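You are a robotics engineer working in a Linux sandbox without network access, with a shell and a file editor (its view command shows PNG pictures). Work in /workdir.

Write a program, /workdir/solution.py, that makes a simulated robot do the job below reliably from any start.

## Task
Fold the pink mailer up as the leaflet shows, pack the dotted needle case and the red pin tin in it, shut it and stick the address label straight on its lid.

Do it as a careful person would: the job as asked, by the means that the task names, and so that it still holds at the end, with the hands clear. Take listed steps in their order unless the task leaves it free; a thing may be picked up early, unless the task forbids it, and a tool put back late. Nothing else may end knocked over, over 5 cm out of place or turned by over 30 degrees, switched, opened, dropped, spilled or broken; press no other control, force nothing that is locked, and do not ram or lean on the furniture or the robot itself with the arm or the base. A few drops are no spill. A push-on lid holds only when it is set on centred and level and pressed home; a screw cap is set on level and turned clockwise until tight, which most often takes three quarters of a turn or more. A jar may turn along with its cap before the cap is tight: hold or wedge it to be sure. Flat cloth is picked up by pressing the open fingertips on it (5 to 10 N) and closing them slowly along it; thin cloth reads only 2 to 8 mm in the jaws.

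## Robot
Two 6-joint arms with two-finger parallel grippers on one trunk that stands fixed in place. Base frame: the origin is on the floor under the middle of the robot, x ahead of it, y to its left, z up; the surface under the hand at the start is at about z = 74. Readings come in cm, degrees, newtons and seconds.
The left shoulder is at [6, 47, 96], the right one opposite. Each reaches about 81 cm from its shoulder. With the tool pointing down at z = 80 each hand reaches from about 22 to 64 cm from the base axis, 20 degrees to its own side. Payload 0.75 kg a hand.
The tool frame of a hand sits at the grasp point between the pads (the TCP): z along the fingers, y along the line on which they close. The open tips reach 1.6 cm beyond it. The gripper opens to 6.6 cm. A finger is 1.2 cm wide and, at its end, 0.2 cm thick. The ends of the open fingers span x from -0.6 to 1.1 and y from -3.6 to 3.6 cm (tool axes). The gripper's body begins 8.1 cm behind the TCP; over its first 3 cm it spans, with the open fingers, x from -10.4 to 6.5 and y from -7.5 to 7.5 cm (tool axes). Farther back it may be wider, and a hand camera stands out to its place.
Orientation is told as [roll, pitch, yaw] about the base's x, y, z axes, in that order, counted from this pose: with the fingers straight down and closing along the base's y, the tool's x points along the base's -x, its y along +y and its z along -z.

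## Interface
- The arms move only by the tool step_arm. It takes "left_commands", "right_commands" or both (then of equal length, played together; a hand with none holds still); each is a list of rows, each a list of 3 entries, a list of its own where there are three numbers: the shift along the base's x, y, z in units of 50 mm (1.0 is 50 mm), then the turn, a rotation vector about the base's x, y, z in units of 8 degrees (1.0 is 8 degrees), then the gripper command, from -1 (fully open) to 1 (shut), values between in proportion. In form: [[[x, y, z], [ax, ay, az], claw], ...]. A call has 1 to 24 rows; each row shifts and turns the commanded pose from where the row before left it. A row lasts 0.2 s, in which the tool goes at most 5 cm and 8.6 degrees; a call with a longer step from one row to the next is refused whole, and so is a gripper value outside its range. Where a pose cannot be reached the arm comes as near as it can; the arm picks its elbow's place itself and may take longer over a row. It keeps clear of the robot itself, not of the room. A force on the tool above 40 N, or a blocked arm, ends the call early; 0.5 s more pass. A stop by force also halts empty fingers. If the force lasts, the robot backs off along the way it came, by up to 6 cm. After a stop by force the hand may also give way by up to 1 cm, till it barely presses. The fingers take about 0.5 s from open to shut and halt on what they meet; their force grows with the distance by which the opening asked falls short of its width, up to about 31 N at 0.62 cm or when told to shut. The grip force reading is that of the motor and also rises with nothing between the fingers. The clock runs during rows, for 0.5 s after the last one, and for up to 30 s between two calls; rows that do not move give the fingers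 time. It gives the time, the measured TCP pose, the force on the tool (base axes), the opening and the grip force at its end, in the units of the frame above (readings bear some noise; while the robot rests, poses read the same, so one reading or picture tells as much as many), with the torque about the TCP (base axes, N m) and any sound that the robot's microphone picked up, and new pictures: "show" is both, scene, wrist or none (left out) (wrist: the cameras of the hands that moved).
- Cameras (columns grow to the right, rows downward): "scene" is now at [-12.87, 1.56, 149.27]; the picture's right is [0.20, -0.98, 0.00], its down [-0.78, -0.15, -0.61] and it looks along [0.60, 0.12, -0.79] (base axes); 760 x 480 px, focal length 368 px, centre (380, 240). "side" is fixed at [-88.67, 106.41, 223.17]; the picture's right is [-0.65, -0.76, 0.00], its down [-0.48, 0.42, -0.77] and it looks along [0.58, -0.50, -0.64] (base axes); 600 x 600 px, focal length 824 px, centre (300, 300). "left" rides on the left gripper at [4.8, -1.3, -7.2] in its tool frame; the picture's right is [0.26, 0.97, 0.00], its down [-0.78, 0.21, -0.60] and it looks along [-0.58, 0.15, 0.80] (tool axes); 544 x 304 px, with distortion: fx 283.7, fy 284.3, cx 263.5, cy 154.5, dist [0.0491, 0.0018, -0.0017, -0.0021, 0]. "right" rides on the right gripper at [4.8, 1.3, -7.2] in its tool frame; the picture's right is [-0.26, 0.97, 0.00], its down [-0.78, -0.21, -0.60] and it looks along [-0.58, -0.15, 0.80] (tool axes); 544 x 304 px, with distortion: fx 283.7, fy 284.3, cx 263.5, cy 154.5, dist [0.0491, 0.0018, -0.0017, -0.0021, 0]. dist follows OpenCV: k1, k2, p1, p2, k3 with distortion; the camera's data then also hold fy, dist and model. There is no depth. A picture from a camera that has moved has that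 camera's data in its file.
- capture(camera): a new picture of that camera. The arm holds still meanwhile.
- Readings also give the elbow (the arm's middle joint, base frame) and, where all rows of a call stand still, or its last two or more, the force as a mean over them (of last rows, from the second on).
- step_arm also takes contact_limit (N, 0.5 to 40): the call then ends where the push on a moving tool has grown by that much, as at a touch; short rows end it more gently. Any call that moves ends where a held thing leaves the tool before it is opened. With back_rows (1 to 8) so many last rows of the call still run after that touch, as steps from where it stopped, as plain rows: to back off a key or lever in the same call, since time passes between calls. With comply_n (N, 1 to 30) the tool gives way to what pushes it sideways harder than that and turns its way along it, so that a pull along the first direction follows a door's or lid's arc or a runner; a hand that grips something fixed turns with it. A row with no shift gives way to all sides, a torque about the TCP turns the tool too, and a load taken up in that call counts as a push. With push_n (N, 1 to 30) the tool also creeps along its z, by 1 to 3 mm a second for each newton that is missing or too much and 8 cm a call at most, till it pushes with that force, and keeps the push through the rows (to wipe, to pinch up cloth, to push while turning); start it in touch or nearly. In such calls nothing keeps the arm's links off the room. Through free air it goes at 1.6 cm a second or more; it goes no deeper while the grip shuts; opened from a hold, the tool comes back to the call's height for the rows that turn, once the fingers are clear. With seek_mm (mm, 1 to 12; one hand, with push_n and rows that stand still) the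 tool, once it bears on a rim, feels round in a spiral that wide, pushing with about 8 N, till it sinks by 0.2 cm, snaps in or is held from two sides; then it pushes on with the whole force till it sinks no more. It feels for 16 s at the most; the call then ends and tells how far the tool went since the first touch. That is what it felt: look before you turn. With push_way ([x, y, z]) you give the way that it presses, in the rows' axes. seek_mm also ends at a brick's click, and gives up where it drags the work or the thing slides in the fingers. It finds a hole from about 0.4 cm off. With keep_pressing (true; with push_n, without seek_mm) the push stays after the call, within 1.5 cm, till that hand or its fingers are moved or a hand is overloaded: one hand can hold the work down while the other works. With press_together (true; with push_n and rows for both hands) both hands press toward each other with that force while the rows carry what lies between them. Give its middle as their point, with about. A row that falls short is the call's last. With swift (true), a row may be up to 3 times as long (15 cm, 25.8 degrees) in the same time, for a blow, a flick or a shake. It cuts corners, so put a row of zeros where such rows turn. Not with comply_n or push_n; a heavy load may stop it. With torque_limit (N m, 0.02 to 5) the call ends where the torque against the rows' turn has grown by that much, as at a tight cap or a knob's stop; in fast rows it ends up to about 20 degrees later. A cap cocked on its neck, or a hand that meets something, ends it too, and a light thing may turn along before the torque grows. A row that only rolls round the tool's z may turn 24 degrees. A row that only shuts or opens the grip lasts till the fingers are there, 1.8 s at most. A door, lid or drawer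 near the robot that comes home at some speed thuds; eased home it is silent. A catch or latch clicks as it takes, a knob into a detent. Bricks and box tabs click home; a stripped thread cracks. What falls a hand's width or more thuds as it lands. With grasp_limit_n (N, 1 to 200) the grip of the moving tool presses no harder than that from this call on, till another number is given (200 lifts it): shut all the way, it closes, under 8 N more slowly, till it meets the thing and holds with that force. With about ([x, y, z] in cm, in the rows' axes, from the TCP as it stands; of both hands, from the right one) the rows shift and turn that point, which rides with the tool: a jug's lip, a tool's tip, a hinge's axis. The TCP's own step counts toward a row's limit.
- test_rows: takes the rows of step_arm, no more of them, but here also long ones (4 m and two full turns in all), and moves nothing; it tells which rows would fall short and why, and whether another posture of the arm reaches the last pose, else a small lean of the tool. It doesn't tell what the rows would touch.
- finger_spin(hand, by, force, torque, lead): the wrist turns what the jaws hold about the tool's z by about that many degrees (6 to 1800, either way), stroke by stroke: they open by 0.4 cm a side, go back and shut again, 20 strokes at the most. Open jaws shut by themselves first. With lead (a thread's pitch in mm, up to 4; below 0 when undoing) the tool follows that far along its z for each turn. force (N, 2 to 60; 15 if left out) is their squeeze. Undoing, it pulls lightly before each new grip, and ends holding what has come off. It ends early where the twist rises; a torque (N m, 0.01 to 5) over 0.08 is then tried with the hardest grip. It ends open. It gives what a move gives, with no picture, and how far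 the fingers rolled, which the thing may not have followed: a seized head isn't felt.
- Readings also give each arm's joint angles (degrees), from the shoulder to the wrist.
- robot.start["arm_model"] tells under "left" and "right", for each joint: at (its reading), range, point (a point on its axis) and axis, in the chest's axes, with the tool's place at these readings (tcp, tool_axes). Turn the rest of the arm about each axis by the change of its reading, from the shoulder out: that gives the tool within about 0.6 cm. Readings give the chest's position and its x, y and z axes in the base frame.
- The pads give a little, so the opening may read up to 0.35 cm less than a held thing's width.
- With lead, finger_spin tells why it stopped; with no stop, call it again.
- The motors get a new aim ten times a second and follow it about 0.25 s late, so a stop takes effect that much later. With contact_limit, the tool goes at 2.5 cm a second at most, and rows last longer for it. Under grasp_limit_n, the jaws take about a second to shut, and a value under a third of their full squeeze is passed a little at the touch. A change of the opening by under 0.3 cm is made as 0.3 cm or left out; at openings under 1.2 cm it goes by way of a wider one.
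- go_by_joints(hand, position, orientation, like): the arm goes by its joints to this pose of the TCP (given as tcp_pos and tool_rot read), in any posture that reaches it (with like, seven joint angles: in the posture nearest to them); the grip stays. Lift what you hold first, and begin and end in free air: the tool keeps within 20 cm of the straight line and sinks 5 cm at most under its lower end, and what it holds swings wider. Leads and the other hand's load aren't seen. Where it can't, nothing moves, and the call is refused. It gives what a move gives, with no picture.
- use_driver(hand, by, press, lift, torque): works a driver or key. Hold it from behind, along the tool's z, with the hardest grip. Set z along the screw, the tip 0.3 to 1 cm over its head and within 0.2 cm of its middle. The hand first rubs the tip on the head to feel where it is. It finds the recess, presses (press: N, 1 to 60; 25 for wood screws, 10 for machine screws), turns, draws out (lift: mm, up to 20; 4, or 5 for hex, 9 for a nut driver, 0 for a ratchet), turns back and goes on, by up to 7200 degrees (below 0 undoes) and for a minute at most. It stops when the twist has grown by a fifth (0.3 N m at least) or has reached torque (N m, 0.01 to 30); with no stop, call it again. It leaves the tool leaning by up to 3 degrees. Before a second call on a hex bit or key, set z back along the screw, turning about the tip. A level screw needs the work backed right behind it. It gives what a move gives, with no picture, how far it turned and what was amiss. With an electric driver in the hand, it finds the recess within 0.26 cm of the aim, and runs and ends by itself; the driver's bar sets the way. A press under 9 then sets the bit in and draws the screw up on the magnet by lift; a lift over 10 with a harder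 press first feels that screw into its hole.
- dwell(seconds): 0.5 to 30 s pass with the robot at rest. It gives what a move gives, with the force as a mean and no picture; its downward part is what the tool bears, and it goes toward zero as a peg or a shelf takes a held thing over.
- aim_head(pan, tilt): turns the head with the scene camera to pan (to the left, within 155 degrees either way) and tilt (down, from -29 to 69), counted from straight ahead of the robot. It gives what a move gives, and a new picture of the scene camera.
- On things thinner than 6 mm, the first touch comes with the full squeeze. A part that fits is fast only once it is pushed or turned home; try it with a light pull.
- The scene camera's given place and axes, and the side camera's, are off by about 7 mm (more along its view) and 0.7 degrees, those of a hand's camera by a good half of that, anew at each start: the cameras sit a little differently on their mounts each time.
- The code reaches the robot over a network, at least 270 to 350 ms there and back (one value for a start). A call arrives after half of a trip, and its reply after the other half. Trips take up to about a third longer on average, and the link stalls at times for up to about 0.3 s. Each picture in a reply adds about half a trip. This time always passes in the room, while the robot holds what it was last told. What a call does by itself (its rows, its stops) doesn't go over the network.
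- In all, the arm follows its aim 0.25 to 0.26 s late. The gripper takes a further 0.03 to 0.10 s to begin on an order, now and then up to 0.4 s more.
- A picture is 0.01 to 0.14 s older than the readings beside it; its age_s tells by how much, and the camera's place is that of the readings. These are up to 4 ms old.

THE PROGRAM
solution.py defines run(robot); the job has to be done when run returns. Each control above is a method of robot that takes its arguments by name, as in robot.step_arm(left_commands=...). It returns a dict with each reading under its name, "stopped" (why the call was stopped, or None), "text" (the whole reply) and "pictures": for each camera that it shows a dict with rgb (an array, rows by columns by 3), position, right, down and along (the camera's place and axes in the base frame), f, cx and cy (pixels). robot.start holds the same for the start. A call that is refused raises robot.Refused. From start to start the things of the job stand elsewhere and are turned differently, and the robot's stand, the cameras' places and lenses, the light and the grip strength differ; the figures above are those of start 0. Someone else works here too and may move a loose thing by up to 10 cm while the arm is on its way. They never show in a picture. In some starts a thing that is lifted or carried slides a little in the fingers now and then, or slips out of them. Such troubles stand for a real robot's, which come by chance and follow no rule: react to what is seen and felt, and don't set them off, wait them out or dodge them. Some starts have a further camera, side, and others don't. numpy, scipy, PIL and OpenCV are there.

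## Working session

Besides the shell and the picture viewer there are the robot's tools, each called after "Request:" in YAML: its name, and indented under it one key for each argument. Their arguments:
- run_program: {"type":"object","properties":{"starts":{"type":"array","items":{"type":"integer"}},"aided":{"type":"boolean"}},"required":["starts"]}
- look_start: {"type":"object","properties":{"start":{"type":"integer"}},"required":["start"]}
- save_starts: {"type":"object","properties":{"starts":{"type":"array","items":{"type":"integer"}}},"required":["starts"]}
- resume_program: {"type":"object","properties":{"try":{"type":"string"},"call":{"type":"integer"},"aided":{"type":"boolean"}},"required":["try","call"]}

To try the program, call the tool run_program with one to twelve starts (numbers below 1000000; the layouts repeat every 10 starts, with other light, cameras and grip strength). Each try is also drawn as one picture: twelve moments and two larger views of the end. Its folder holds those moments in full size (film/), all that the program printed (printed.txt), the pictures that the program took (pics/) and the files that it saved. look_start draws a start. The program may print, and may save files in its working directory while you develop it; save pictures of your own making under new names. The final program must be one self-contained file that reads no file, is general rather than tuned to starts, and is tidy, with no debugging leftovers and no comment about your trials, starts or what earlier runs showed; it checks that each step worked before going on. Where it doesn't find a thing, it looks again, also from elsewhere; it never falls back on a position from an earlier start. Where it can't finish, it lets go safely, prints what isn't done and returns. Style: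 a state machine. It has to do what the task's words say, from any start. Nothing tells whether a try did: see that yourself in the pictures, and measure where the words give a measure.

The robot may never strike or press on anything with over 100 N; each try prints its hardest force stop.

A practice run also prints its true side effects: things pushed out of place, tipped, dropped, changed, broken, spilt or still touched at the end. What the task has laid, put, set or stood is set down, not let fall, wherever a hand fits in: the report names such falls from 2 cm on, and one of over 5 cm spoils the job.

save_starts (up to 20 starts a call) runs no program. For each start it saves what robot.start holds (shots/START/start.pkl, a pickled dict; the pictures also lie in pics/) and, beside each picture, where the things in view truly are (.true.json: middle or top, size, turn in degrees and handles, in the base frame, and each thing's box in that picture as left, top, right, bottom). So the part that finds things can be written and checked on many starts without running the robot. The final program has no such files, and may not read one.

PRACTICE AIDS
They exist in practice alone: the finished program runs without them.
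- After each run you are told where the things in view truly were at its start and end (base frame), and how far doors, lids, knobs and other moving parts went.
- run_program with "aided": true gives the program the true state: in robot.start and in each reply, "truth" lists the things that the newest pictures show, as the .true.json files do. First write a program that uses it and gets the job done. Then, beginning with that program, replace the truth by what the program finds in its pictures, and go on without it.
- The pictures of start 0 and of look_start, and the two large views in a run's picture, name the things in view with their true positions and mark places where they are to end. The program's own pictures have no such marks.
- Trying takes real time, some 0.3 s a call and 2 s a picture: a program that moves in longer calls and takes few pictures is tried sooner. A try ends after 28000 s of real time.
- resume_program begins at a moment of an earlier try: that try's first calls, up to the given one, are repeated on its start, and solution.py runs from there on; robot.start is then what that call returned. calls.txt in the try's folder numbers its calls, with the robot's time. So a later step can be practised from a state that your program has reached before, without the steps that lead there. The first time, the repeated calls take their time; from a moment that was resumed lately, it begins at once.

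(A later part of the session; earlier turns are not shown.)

```bash
cd /workdir; ls; ls dev; wc -l dev/*.py; ls runs | tail -30
```

```text
dev
pics
runs
shots
solution.py
start0
tmp
arm.py
at.py
base.py
build.py
bundle.py
cam.py
d.sh
da.sh
dbg.py
dry.py
e1.py
e10.py
e11.py
e12.py
e13.py
e14.py
e15.py
e16.py
e17.py
e18.py
e19.py
e2.py
e20.py
e21.py
e22.py
e23.py
e24.py
e25.py
e26.py
e27.py
e28.py
e29.py
e3.py
e4.py
e5.py
e6.py
e7.py
e8.py
e9.py
ed.py
fake.py
fitoff.py
fold.py
geo.py
hull.py
job.py
jump.py
kin.py
lg.py
lib0.py
lid.py
lid2d.py
lk.py
lstat.py
mk.sh
model.py
mont.py
o.sh
off.py
pack.py
plan.py
room.py
show.sh
sight.py
st.sh
starts.json
things.py
tr.py
v.sh
   249 dev/arm.py
    26 dev/at.py
    91 dev/base.py
    17 dev/build.py
    89 dev/bundle.py
    24 dev/cam.py
    68 dev/dbg.py
   136 dev/dry.py
    26 dev/e1.py
    19 dev/e10.py
    27 dev/e11.py
    37 dev/e12.py
    27 dev/e13.py
    15 dev/e14.py
    22 dev/e15.py
    44 dev/e16.py
    37 dev/e17.py
    33 dev/e18.py
    32 dev/e19.py
    27 dev/e2.py
    31 dev/e20.py
    37 dev/e21.py
    49 dev/e22.py
    37 dev/e23.py
    72 dev/e24.py
    18 dev/e25.py
    28 dev/e26.py
    23 dev/e27.py
     9 dev/e28.py
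    17 dev/e29.py
    13 dev/e3.py
     8 dev/e4.py
    30 dev/e5.py
    29 dev/e6.py
    29 dev/e7.py
    23 dev/e8.py
    27 dev/e9.py
     4 dev/ed.py
     2 dev/fake.py
    23 dev/fitoff.py
   532 dev/fold.py
    77 dev/geo.py
    11 dev/hull.py
   349 dev/job.py
    15 dev/jump.py
    26 dev/kin.py
     7 dev/lg.py
   104 dev/lib0.py
   140 dev/lid.py
    50 dev/lid2d.py
    25 dev/lk.py
     8 dev/lstat.py
   128 dev/model.py
    19 dev/mont.py
    24 dev/off.py
   213 dev/pack.py
    39 dev/plan.py
    36 dev/room.py
   314 dev/sight.py
    90 dev/things.py
    12 dev/tr.py
  3774 total
062_start34
062_start35
062_start36
062_start37
062_start38
062_start39
064_start40
064_start41
064_start42
064_start43
064_start44
064_start45
064_start46
064_start47
064_start48
064_start49
064_start50
064_start51
065_start52
065_start53
065_start54
065_start55
065_start56
065_start57
065_start58
065_start59
065_start60
065_start61
065_start65
065_start67
```

```bash
cd /workdir; cat dev/job.py
```

```text
# ------------------------------------------------------- the state machine

MIDDLE = vec(35.5, -1.5)                # where both arms reach all round the mailer
EAR_HOLD = ("back ear", -1)


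class Job(Packer):
    """Each state does one step, measures the outcome, and tells if it worked."""

    def __init__(self, robot):
        super().__init__(robot)
        self.visits = dict.fromkeys(STATES, 0)
        self.board = None               # the middle of the board, which the flat mailer shows
        self.home = None                # where the mailer is to stand, (place, yaw)
        self.leeway = (3.5, 11)         # how far from there it may get, in cm and degrees
        self.carrying = False           # the left hand holds a thing
        self.has_label = False          # the right hand holds the label
        self.heard = {}                 # side: the count of clicks before it was first rolled over

    def note_things(self):
        view = self.view("scene")
        self.things = [thing for thing in (spot(name, view, self.level) for name in BERTHS) if thing]

    def get_bearings(self):
        if not self.survey(180):
            return False
        self.note_things()
        self.blocks = self.blocks[:1]
        label = spot("label", self.view("scene"), self.level + FEEDER) or self.find("label")
        if label is None:
            return False
        self.blocks.append((label.place + (-1.5, -6, -12), label.place + (10.5, 6, 0)))
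        self.report("things", label.place, [thing.place for thing in self.things])
        if not self.calibrate():
            return False
        self.board = self.box.at(0, 7.35)
        return True

    def station(self):
        """A pose on the board for the flat mailer, with room for the hands that sweep low beside it."""
        def cost(place):
            flat = Mailer(place, SQUARE, np.zeros(len(CREASES)))
            swept = np.array([flat.at(u, v) for u, v in ((-19, 14), (-22, 10), (-24, 6), (-23, 2), (-21, -2))])
            return (0.03 * abs(place[1] - 2) + crowding(flat.edges()[0], self.blocks, self.things)
                    + 0.2 * crowding(swept, self.blocks, self.things))

        x, least = max(MIDDLE[0], self.board[0] - 10), self.blocks[1][1][1] + 26
        return min((vec(x, y, self.box.place[2]) for y in least + np.arange(0, 12, 0.5)), key=cost), SQUARE

    def at_home(self, shift, twist):
        place, yaw = self.home
        off = (self.box.place - place)[:2]
        return np.linalg.norm(off) < shift and off[0] > -0.6 * shift and abs(wrap(self.box.yaw - yaw)) < twist

    def slide_home(self):
        """Slides the mailer, its front wall standing, to its place if it has got too far from it."""
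        for _ in range(2):
            if not self.at_home(*self.leeway):
                self.drag_by_front(self.route(*self.home))
                self.look({"front": (None, 5)})
        return self.at_home(*self.leeway)

    def raised(self, name):
        return self.box.angle[name] + (self.box.angle["rim", name[1]] if name[0] == "inner" else 0) > 11

    def handle(self, stops):
        """The flap by which to drag the flat mailer, the left back ear if that will do, and the hands that lift and take it."""
        options = []
        for arm, name in ((self.left, EAR_HOLD), (self.left, ("inner", -1)), (self.right, ("inner", 1)),
                          (self.right, ("inner", -1)), (self.left, ("inner", 1)), (self.left, "front"), (self.right, "front")):
            aside = self.free_spot(name)
            lifts = {hand: 5 if self.raised(name) else self.lift_plan(hand, name, aside)[0] for hand in (arm, self.other(arm))}
            lifter, take = max(lifts, key=lifts.get), self.take_plan(arm, name, aside, stops)[0]
            options.append((lifts[lifter] + 2 * take - (name == "front"), name, aside, lifter, arm))
            if options[-1][0] > (7.3 if name == EAR_HOLD else 8.5) or self.at_home(2.5, 8):
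                break
        return max(options, key=lambda option: option[0])[1:]

    def place_mailer(self):
        self.home = self.station()
        if self.box.angle[EAR_HOLD] > 25 and self.at_home(2.5, 8):
            return True
        name, aside, lifter, arm = self.handle(self.route(*self.home))
        self.report("place", self.home, lifter.name, arm.name, name)
        if not self.raised(name):
            self.travel({self.other(lifter): self.rest_pose(self.other(lifter))})
            if not self.lift_edge(lifter, name, aside):
                self.look()
                return False
        self.travel({self.other(arm): self.rest_pose(self.other(arm))})
        _, R, stops = self.take_plan(arm, name, aside, self.route(*self.home))
        taken = self.take_flap(arm, name, aside, R)
        if taken and stops:
            # A side flap straightens out before it pulls the mailer along.
            out, (place, yaw) = outward(self.box, name), stops[-1]
            slack = np.clip((place - self.box.place) @ out, 0, 2.5) * out * (name[0] == "inner")
            self.drag(arm, stops[:-1] + [(place + slack, yaw)])
            self.belief.state[POSE[:3]] -= slack
        self.grip(arm, jaws(4.5))
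        self.leave(arm)
        self.look({name: (22, 8), ("outer", name[1]): (8, 6)} if name[0] == "inner" else {name: (43, 8)}, shift=1.5, twist=5)
        return self.box.angle[EAR_HOLD] > 25 and self.at_home(2.5, 8)

    def lift_flaps(self):
        flaps = ((self.right, "front"), (self.right, ("inner", 1)), (self.left, ("inner", -1)))
        self.survey_pose()
        self.note_things()
        for arm, name in flaps:
            if not self.raised(name):
                if not self.lift_edge(arm, name, self.free_spot(name)):
                    break
                if name != "front":
                    self.travel({arm: self.look_pose(-arm.side)})
        self.look()
        return all(self.raised(name) for _, name in flaps) and self.at_home(*self.leeway)

    def fold_front(self):
        self.bend_front(153)
        self.look({"front": (88, 5), ("front ear", 1): (-22, 6), ("front ear", -1): (-22, 6)})
        return self.box.angle["front"] > 70

    def fold_back(self):
        self.bend_back(153)
        self.look({"back": (88, 8), EAR_HOLD: (-10, 10), ("back ear", 1): (-20, 8), "lid": (-3, 6), "front": (None, 5)},
                  {"back": (None, 12), EAR_HOLD: (None, 10)}, shift=1.5, twist=6)
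        return self.box.angle["back"] > 70

    def fold_ears(self, s):
        ears = [ear for ear in (("back ear", s), ("front ear", s)) if self.box.angle[ear] < 60]
        self.bend_ears(s, ears)
        self.look({"back": (None, 4), "front": (None, 4), ("wing", s): (0, 4)})
        self.belief.expect({ear: (-15, 10) for ear in ears if not self.shown(ear)})
        return all(self.box.angle[ear] > 60 for ear in ears)

    def square_walls(self):
        for wall in ("back", "front"):
            if self.box.angle[wall] < 85:
                self.square_wall(wall, -1)
        self.look()
        return min(self.box.angle["back"], self.box.angle["front"]) > 76

    def stand_side(self, s):
        flap = ("inner", s)
        if self.raised(flap) or self.lift_edge(self.hand(s), flap, self.free_spot(flap)):
            self.raise_side(s)
            self.look({("outer", s): (42, 6), ("rim", s): (4, 3), flap: (18, 6)}, {("outer", s): (None, 10), flap: (None, 8)})
        else:
            self.look()
        return self.box.angle["outer", s] > 30

    def crease_rim(self, s):
        self.heard.setdefault(s, self.clicks)
        self.press_rim(s)
        self.look({("outer", s): (52, 6), ("rim", s): (48, 6), ("inner", s): (36, 14)}, {("outer", s): (48, 10)})
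        return self.box.angle["rim", s] + self.box.angle["inner", s] > 55

    def side_shut(self, s):
        """Looks whether a side wall stands doubled, or has sprung open again."""
        creases = ("outer", s), ("rim", s), ("inner", s)
        walls = {"back": (None, 4), "front": (None, 4)}
        shut = {**walls, **dict(zip(creases, ((90, 2), (79, 2), (101, 2)))), ("back ear", s): (90, 2), ("front ear", s): (90, 2)}
        curled = {**walls, **dict(zip(creases, ((52, 8), (40, 10), (64, 10))))}
        self.look(*((shut,) if self.clicks > self.heard[s] else (curled, shut)), shift=1.5, twist=5)
        return min(self.box.angle[name] for name in creases) > 70

    def fold_side(self, s):
        for _ in range(2):
            self.roll_side(s)
            if self.side_shut(s):
                return True
        return False

    def latch_side(self, s):
        self.press_rim(s)
        return self.side_shut(s) and self.clicks > self.heard[s]

    def centre_box(self):
        self.home, self.leeway = (vec(max(MIDDLE[0], self.board[0] - 12), MIDDLE[1], self.box.place[2]), SQUARE), (2.4, 7)
        return self.slide_home()

    def outside(self, name):
        """The thing of this name if it is seen outside the box."""
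        thing = self.find(name)
        return thing if thing and (np.abs(self.box.local(thing.place)[:2]) > (HALF_U, HALF_V + 1)).any() else None

    def pack(self, name):
        arm, thing = self.left, self.outside(name)
        if thing is None:
            self.look()
            return self.lies_inside(arm, name)
        if not self.pick(arm, thing):
            self.let_go(arm, GAPE, 9)
            return False
        self.carrying = True
        self.stow(arm, name)
        self.carrying = False
        packed = self.lies_inside(arm, name) or self.outside(name) is None
        self.look()
        return packed

    def fold_wing(self, s):
        if self.box.angle["wing", s] < 55:
            if self.hold_side(-s):
                self.bend_wing(s, 130)
            self.let_go(self.hand(-s))
            self.look({"lid": (None, 6)})
        return self.box.angle["wing", s] > 55

    def tuck_ready(self):
        return self.box.angle["tuck"] > 48 and self.box.angle["lid"] < 28

    def fold_tuck(self):
        if not self.tuck_ready():
            self.approach({self.left: self.hold_rim(-1)}, {self.left: SHUT}, 6)
            self.press(self.left, 24)
            held = self.bend_tuck(1, 122)
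            self.leave(self.left)
            self.look({"lid": (None, 8)}, {"lid": (15, 12)}, shift=1.5, twist=6)
            if not held:
                # The tuck stands above the hands' view, so the head has to tell its angle.
                self.note(self.robot.aim_head(pan=0, tilt=52))
                self.belief.expect({"tuck": (None, 30)})
                self.belief.observe([self.view("scene")], reach=12)
        return self.tuck_ready()

    def square_wing(self, s):
        held = self.hold_side(-s)
        if held:
            self.squeeze_wing(s, 162)
        self.let_go(self.hand(-s))
        self.look({"lid": (None, 8)}, shift=1.5, twist=5)
        return held and self.box.angle["wing", s] > 86

    def shut_box(self):
        pressed = self.shut_lid(1)
        shut, ajar = {"lid": (88, 5), "tuck": (92, 2)}, {"lid": (52, 8), "tuck": (43, 10)}
        self.look(*((shut, ajar) if pressed else ({"lid": (20, 12)}, ajar)), shift=1.5, twist=5)
        return self.box.angle["lid"] > 80

    def fetch_label(self):
        if not self.has_label:
            label = self.find("label")
            self.has_label = label is not None and self.take_label(self.right, label)
        return self.has_label

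    def stick_label(self):
        laid = self.lay_label(self.right, self.left)
        self.has_label = False
        return laid

    def finish_label(self):
        label = self.smooth_label(self.left, self.right)
        self.look()
        return (label is not None and abs((label.yaw - self.box.yaw) % 180 - 90) < 8
                and self.box.angle["lid"] > 80)

    def get_clear(self):
        """Sets down what the left hand carries, lets go of the mailer and draws both hands up."""
        if self.carrying and self.left.width > 4:
            self.set_aside(self.left)
        self.carrying = False
        for arm in self.arms:
            grip = SHUT if self.has_label and arm is self.right else jaws(arm.width + 1.5)
            tip, R = arm.pose()
            rise = max(self.level + 12 - tip[2], 0)
            away = tip + min(rise, 6) * unit(Z - 3 * R[:, 2])
            if clearance(hull(away, R), self.blocks) < 2:
                away = tip + min(rise, 6) * Z
            self.insist(arm, Way(push=np.zeros(3)), Way(grip=grip, rows=3), Way(away), Way(vec(*away[:2], tip[2] + rise)),
                        Way(vec(away[0], away[1] + 5 * arm.side, tip[2] + rise)))

    def work(self, state="get bearings"):
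        """Goes through the states; gives the one that could not be done, or None."""
        stopped = False
        while state:
            step, arguments, onward, back, tries = STATES[state]
            self.visits[state] += 1
            if self.visits[state] > tries:
                break
            self.report("##", state)
            try:
                if stopped:
                    self.get_clear()
                    if self.board is not None and not self.has_label:
                        self.look({name: (None, 8) for name in CREASES}, shift=2, twist=6)
                stopped = False
                if self.box.angle["front"] > 70 and self.box.angle["lid"] < 28:
                    self.slide_home()
                state = onward if step(self, *arguments) else back or state
            except (Stopped, self.robot.Refused) as stop:
                self.report("STOP", stop)
                stopped, state = True, back or state
            except Lost:
                break
            self.checkpoint(state, stopped)
        return state

    def retire(self):
        """Ends with both hands open, high up and to the sides."""
        self.has_label = False
        for _ in range(3):
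            try:
                self.get_clear()
                self.travel({arm: self.rest_pose(arm) for arm in self.arms}, OPEN)
                return
            except (Stopped, self.robot.Refused):
                continue


# state: (step, its arguments, the next state, the state after a failure if not the same, tries)
STATES = {
    "get bearings": (Job.get_bearings, (), "place the mailer", None, 3),
    "place the mailer": (Job.place_mailer, (), "lift the flaps", None, 16),
    "lift the flaps": (Job.lift_flaps, (), "fold the front wall", "place the mailer", 9),
    "fold the front wall": (Job.fold_front, (), "fold the back wall", "lift the flaps", 3),
    "fold the back wall": (Job.fold_back, (), "fold the left ears", None, 3),
    "fold the left ears": (Job.fold_ears, (-1,), "fold the right ears", None, 3),
    "fold the right ears": (Job.fold_ears, (1,), "square the walls", None, 3),
    "square the walls": (Job.square_walls, (), "raise the left side", None, 3),
    "raise the left side": (Job.stand_side, (-1,), "crease the left rim", None, 4),
    "crease the left rim": (Job.crease_rim, (-1,), "fold the left side", None, 5),
    "fold the left side": (Job.fold_side, (-1,), "latch the left side", "crease the left rim", 4),
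    "latch the left side": (Job.latch_side, (-1,), "raise the right side", "fold the left side", 4),
    "raise the right side": (Job.stand_side, (1,), "crease the right rim", None, 4),
    "crease the right rim": (Job.crease_rim, (1,), "fold the right side", None, 5),
    "fold the right side": (Job.fold_side, (1,), "latch the right side", "crease the right rim", 4),
    "latch the right side": (Job.latch_side, (1,), "centre the box", "fold the right side", 4),
    "centre the box": (Job.centre_box, (), "pack the needle case", None, 5),
    "pack the needle case": (Job.pack, ("needle case",), "pack the pin tin", None, 6),
    "pack the pin tin": (Job.pack, ("pin tin",), "fold the left wing", None, 6),
    "fold the left wing": (Job.fold_wing, (-1,), "fold the right wing", None, 3),
    "fold the right wing": (Job.fold_wing, (1,), "fold the tuck", None, 3),
    "fold the tuck": (Job.fold_tuck, (), "square the right wing", None, 7),
    "square the right wing": (Job.square_wing, (1,), "square the left wing", None, 7),
    "square the left wing": (Job.square_wing, (-1,), "shut the lid", None, 7),
    "shut the lid": (Job.shut_box, (), "fetch the label", "fold the tuck", 4),
    "fetch the label": (Job.fetch_label, (), "stick the label on", None, 4),
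    "stick the label on": (Job.stick_label, (), "smooth the label", "fetch the label", 3),
    "smooth the label": (Job.finish_label, (), None, None, 2),
}


def run(robot):
    job = Job(robot)
    stuck = job.work()
    job.retire()
    names = list(STATES)
    print("Not done: " + ", ".join(names[names.index(stuck):]) + "." if stuck else "The mailer is folded, packed, shut and labelled.")
```

```bash
cd /workdir; cat dev/lid.py
```

```text
# ----------------------------------------------------------------- the lid

class Closer(Folder):
    def hold_side(self, s):
        """Takes the finished side wall s between the jaws and bears on it."""
        box, arm = self.box, self.hand(s)
        self.approach({arm: (box.at(7.96 * s, -0.8, 3.3), stance(box, s, 0, 30, 0))}, {arm: jaws(3)}, 6)
        self.grip(arm, SHUT)
        self.go(arm, Way(push=-6 * Z, rows=2), free=False, leading=0)
        self.report("   side held", arm.width, arm.force)
        return 0.7 < arm.width < 1.3

    def bend_wing(self, s, target):
        """Pinches a wing of the upright lid from above and turns it far inwards."""
        box, arm, wing, ways = self.box, self.hand(s), ("wing", s), []
        rest = box.angle[wing]
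        for angle in np.linspace(rest, target, 12):
            bent = box.bent({wing: angle})
            R = bent.frames[wing][0]
            ways.append(Way(bent.at(s * (WING_U + 2.9), 16.7, 0, wing),
                            leaning(R @ vec(s * sin(25), cos(25), 0), s * R[:, 0]), rows=2))
            ways[-1].angle = angle
        self.approach({arm: (ways[0].tip, ways[0].R)}, {arm: jaws(3)}, 6)
        self.grip(arm, SHUT)
        self.report("   wing", arm.width)
        if 0.1 < arm.width < 0.7:
            for part in (ways[1:7], ways[7:] + [Way(rows=14)]):
                self.go(arm, *part, free=False, holding=True)
                self.report("   wing", box.local(arm.tip) - box.local(arm.aimed[0]), arm.force, arm.width)
            self.go(arm, *[way for way in ways[-2::-1] if way.angle > rest_angle(target, True) - 5], free=False)
            self.belief.expect({wing: (rest_angle(target, True), 8)})
        self.let_go(arm)

    def bend_tuck(self, s, target):
        """Pinches the tuck and tips it forwards while the lid leans back."""
        box, arm = self.box, self.hand(s)
        lid, tuck, rest = box.angle["lid"], box.angle["tuck"], rest_angle(target - 12, True)

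        def pinch(lid, tuck, **more):
            bent = box.bent({"lid": lid, "tuck": tuck})
            R = bent.frames["tuck"][0]
            return Way(bent.at(2.5 * s, 21.9, 0, "tuck"), leaning(R @ vec(s * sin(15), cos(15), 0), s * R[:, 0]), **more)

        first = min(tuck, 60 - lid)
        ways = [pinch(lid * (1 - k) - 49 * k, first + k * (target - first), rows=2) for k in np.linspace(0, 1, 12)]
        self.approach({arm: (pinch(lid, tuck).tip, ways[0].R)}, {arm: jaws(3 + 0.1 * (tuck - first))}, 6 - 0.06 * (tuck - first))
        self.grip(arm, SHUT)
        self.report("   tuck", arm.width)
        held = 0.1 < arm.width < 0.7
        if held:
            for part in (ways[1:7], ways[7:] + [Way(rows=14)]):
                self.go(arm, *part, free=False, holding=True)
                self.report("   tuck", box.local(arm.tip) - box.local(arm.aimed[0]), arm.force, arm.width)
            self.go(arm, pinch(-28, 90, rows=5), pinch(-8, rest, rows=5), free=False)
            self.belief.expect({"tuck": (rest, 6), "lid": (-14, 8)})
        self.let_go(arm)
        return held

    def squeeze_wing(self, s, target):
        """Folds a wing against the lid with one finger while the other backs the lid."""
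        box, arm, wing, ways = self.box, self.hand(s), ("wing", s), []
        rest, R, back = box.angle[wing], stance(box, s, 50, box.angle["lid"], 90), -box.frames["lid"][0][:, 2]
        for angle in np.linspace(rest - 20, target, 12):
            bent = box.bent({wing: angle})
            finger = bent.at(s * (WING_U + 3.1), 16.4, -SKIN - 0.45 * max(sin(angle), 0) ** 2, wing)
            width = (box.at(0, 16.4, -SKIN - np.interp(angle, (90, 115), (0.7, 0)), "lid") - finger) @ back
            push = 0.6 * spring(bent, wing, rest, 0.27, 3.1)
            ways.append(Way(finger + across(R, back) * width / 2, R, jaws(width), push - back * (push @ back), rows=2))
        self.approach({arm: (ways[0].tip, R)}, {arm: ways[0].grip}, 4)
        for part in (ways[1:7], ways[7:] + [Way(rows=12)]):
            self.go(arm, *part, free=False)
            self.report("   wing", box.local(arm.tip) - box.local(arm.aimed[0]), arm.force, arm.width)
        self.go(arm, Way(rows=5), *[Way(way.tip, R, way.grip, rows=2) for way in ways[-2:0:-1]])
        self.leave(arm, back=5)
        self.belief.expect({wing: (rest_angle(target, True), 10)})

    def hold_rim(self, s):
        """Where a hand bears on the finished side wall s, clear of the lid."""
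        return self.box.at(8.1 * s, -2, 5.8), stance(self.box, s, 33, 8, 180)

    def shut_ways(self, s):
        """The path on which one finger lowers the lid while the other steers the tuck behind the front wall."""
        box, ways = self.box, []
        lid, tuck = box.angle["lid"], box.angle["tuck"]
        for lowered, folded, reach, lean, slack in (
                (lid - 7, tuck - 7, 3.0, 3, 2.0), (lid, tuck, 3.0, 0, 1.8), (max(lid, 15), tuck + 6, 3.0, -14, 0.7),
                (32, tuck + 6, 3.4, -15, 0), (48, tuck + 6, 4.1, -5, 0), (51, 86, 4.1, 8, 0), (52, 102, 4.1, 14, 0),
                (52, 119, 4.0, 20, 0), (58, 120, 3.4, 25, 0), (65, 118, 2.9, 32, 0), (71, 115, 2.5, 37, 0)):
            bent, R = box.bent({"lid": lowered, "tuck": folded}), stance(box, s, 12, lean, -90)
            front, back, inward = bent.at(2.5 * s, 20.5 + reach, -SKIN - 0.05, "tuck"), across(R, box.v), bent.frames["lid"][0][:, 2]
            width = (bent.at(0, 17, -SKIN - 0.05, "lid") - front) @ inward / (back @ inward) + slack
            on_tuck = spring(bent, "tuck", tuck, 0.45, reach)
            on_lid = (0.55 * (lowered - max(lid, rest_angle(lowered))) - np.linalg.norm(on_tuck) * (reach + LID * cos(folded))) / 6.5
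            ways.append(Way(front + back * width / 2, R, jaws(width), 0.7 * (on_tuck + max(on_lid, 0) * inward), rows=3))
        for angle, lean in ((73, 15), (75, -3), (82, -8), (90, -8)):
            bent, R = box.bent({"lid": angle, "tuck": 180 - angle}), stance(box, s, 8, lean, -90)
            ways.append(Way(bent.at(2.5 * s, 17.9, -SKIN, "lid") - across(R, box.v) * 2.1, R, jaws(4.2), -2 * Z, rows=3))
        return ways

    def steer(self, arm, ways, extra):
        """Runs ways against a spring with an extra push.

        Gives the extra push that brings the hand to the last of them, or None if the card has jammed under it.
        """
        self.go(arm, *[Way(way.tip, way.R, way.grip, way.push + extra, way.rows) for way in ways], free=False)
        for _ in range(2):
            miss = arm.aimed[0] - arm.tip
            self.report("   steer", -miss @ self.box.R, arm.push, arm.force, arm.width)
            if miss[2] < -0.8 and arm.push[2] < 0:
                return None
            if np.linalg.norm(miss) < 0.3:
                break
            extra = extra + 0.8 * arm.stiffness() @ miss
            extra *= min(1, 10 / np.linalg.norm(extra))
            self.go(arm, Way(push=ways[-1].push + extra, rows=3), free=False)
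        return extra

    def shut_lid(self, s):
        """Steers lid and tuck into the box and presses the lid home; backs out if they jam."""
        box, arm, holder, ways = self.box, self.hand(s), self.hand(-s), self.shut_ways(s)
        self.approach({holder: self.hold_rim(-s), arm: (ways[0].tip, ways[0].R)}, {holder: SHUT, arm: ways[0].grip}, 6)
        self.press(holder, 20)
        extra = np.zeros(3)
        for first, last in ((1, 6), (6, 8), (8, 9), (9, 11)):
            extra = self.steer(arm, ways[first:last], extra)
            if extra is None:
                self.go(arm, *[Way(way.tip, way.R, way.grip, rows=2) for way in ways[last - 2::-1]])
                self.leave(arm, holder)
                return False
        for part in (ways[11:13], ways[13:]):
            self.go(arm, *part, free=False)
            self.report("   lid", box.local(arm.tip) - box.local(arm.aimed[0]), arm.force, arm.width)
        self.press(arm, 10)
        self.go(arm, Way(rows=18), free=False)
        self.report("   down", box.local(arm.tip), arm.force)
        self.leave(arm, holder)
        self.report("   left")
        self.belief.expect({("wing", 1): (90, 1), ("wing", -1): (90, 1)})
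        return True
```

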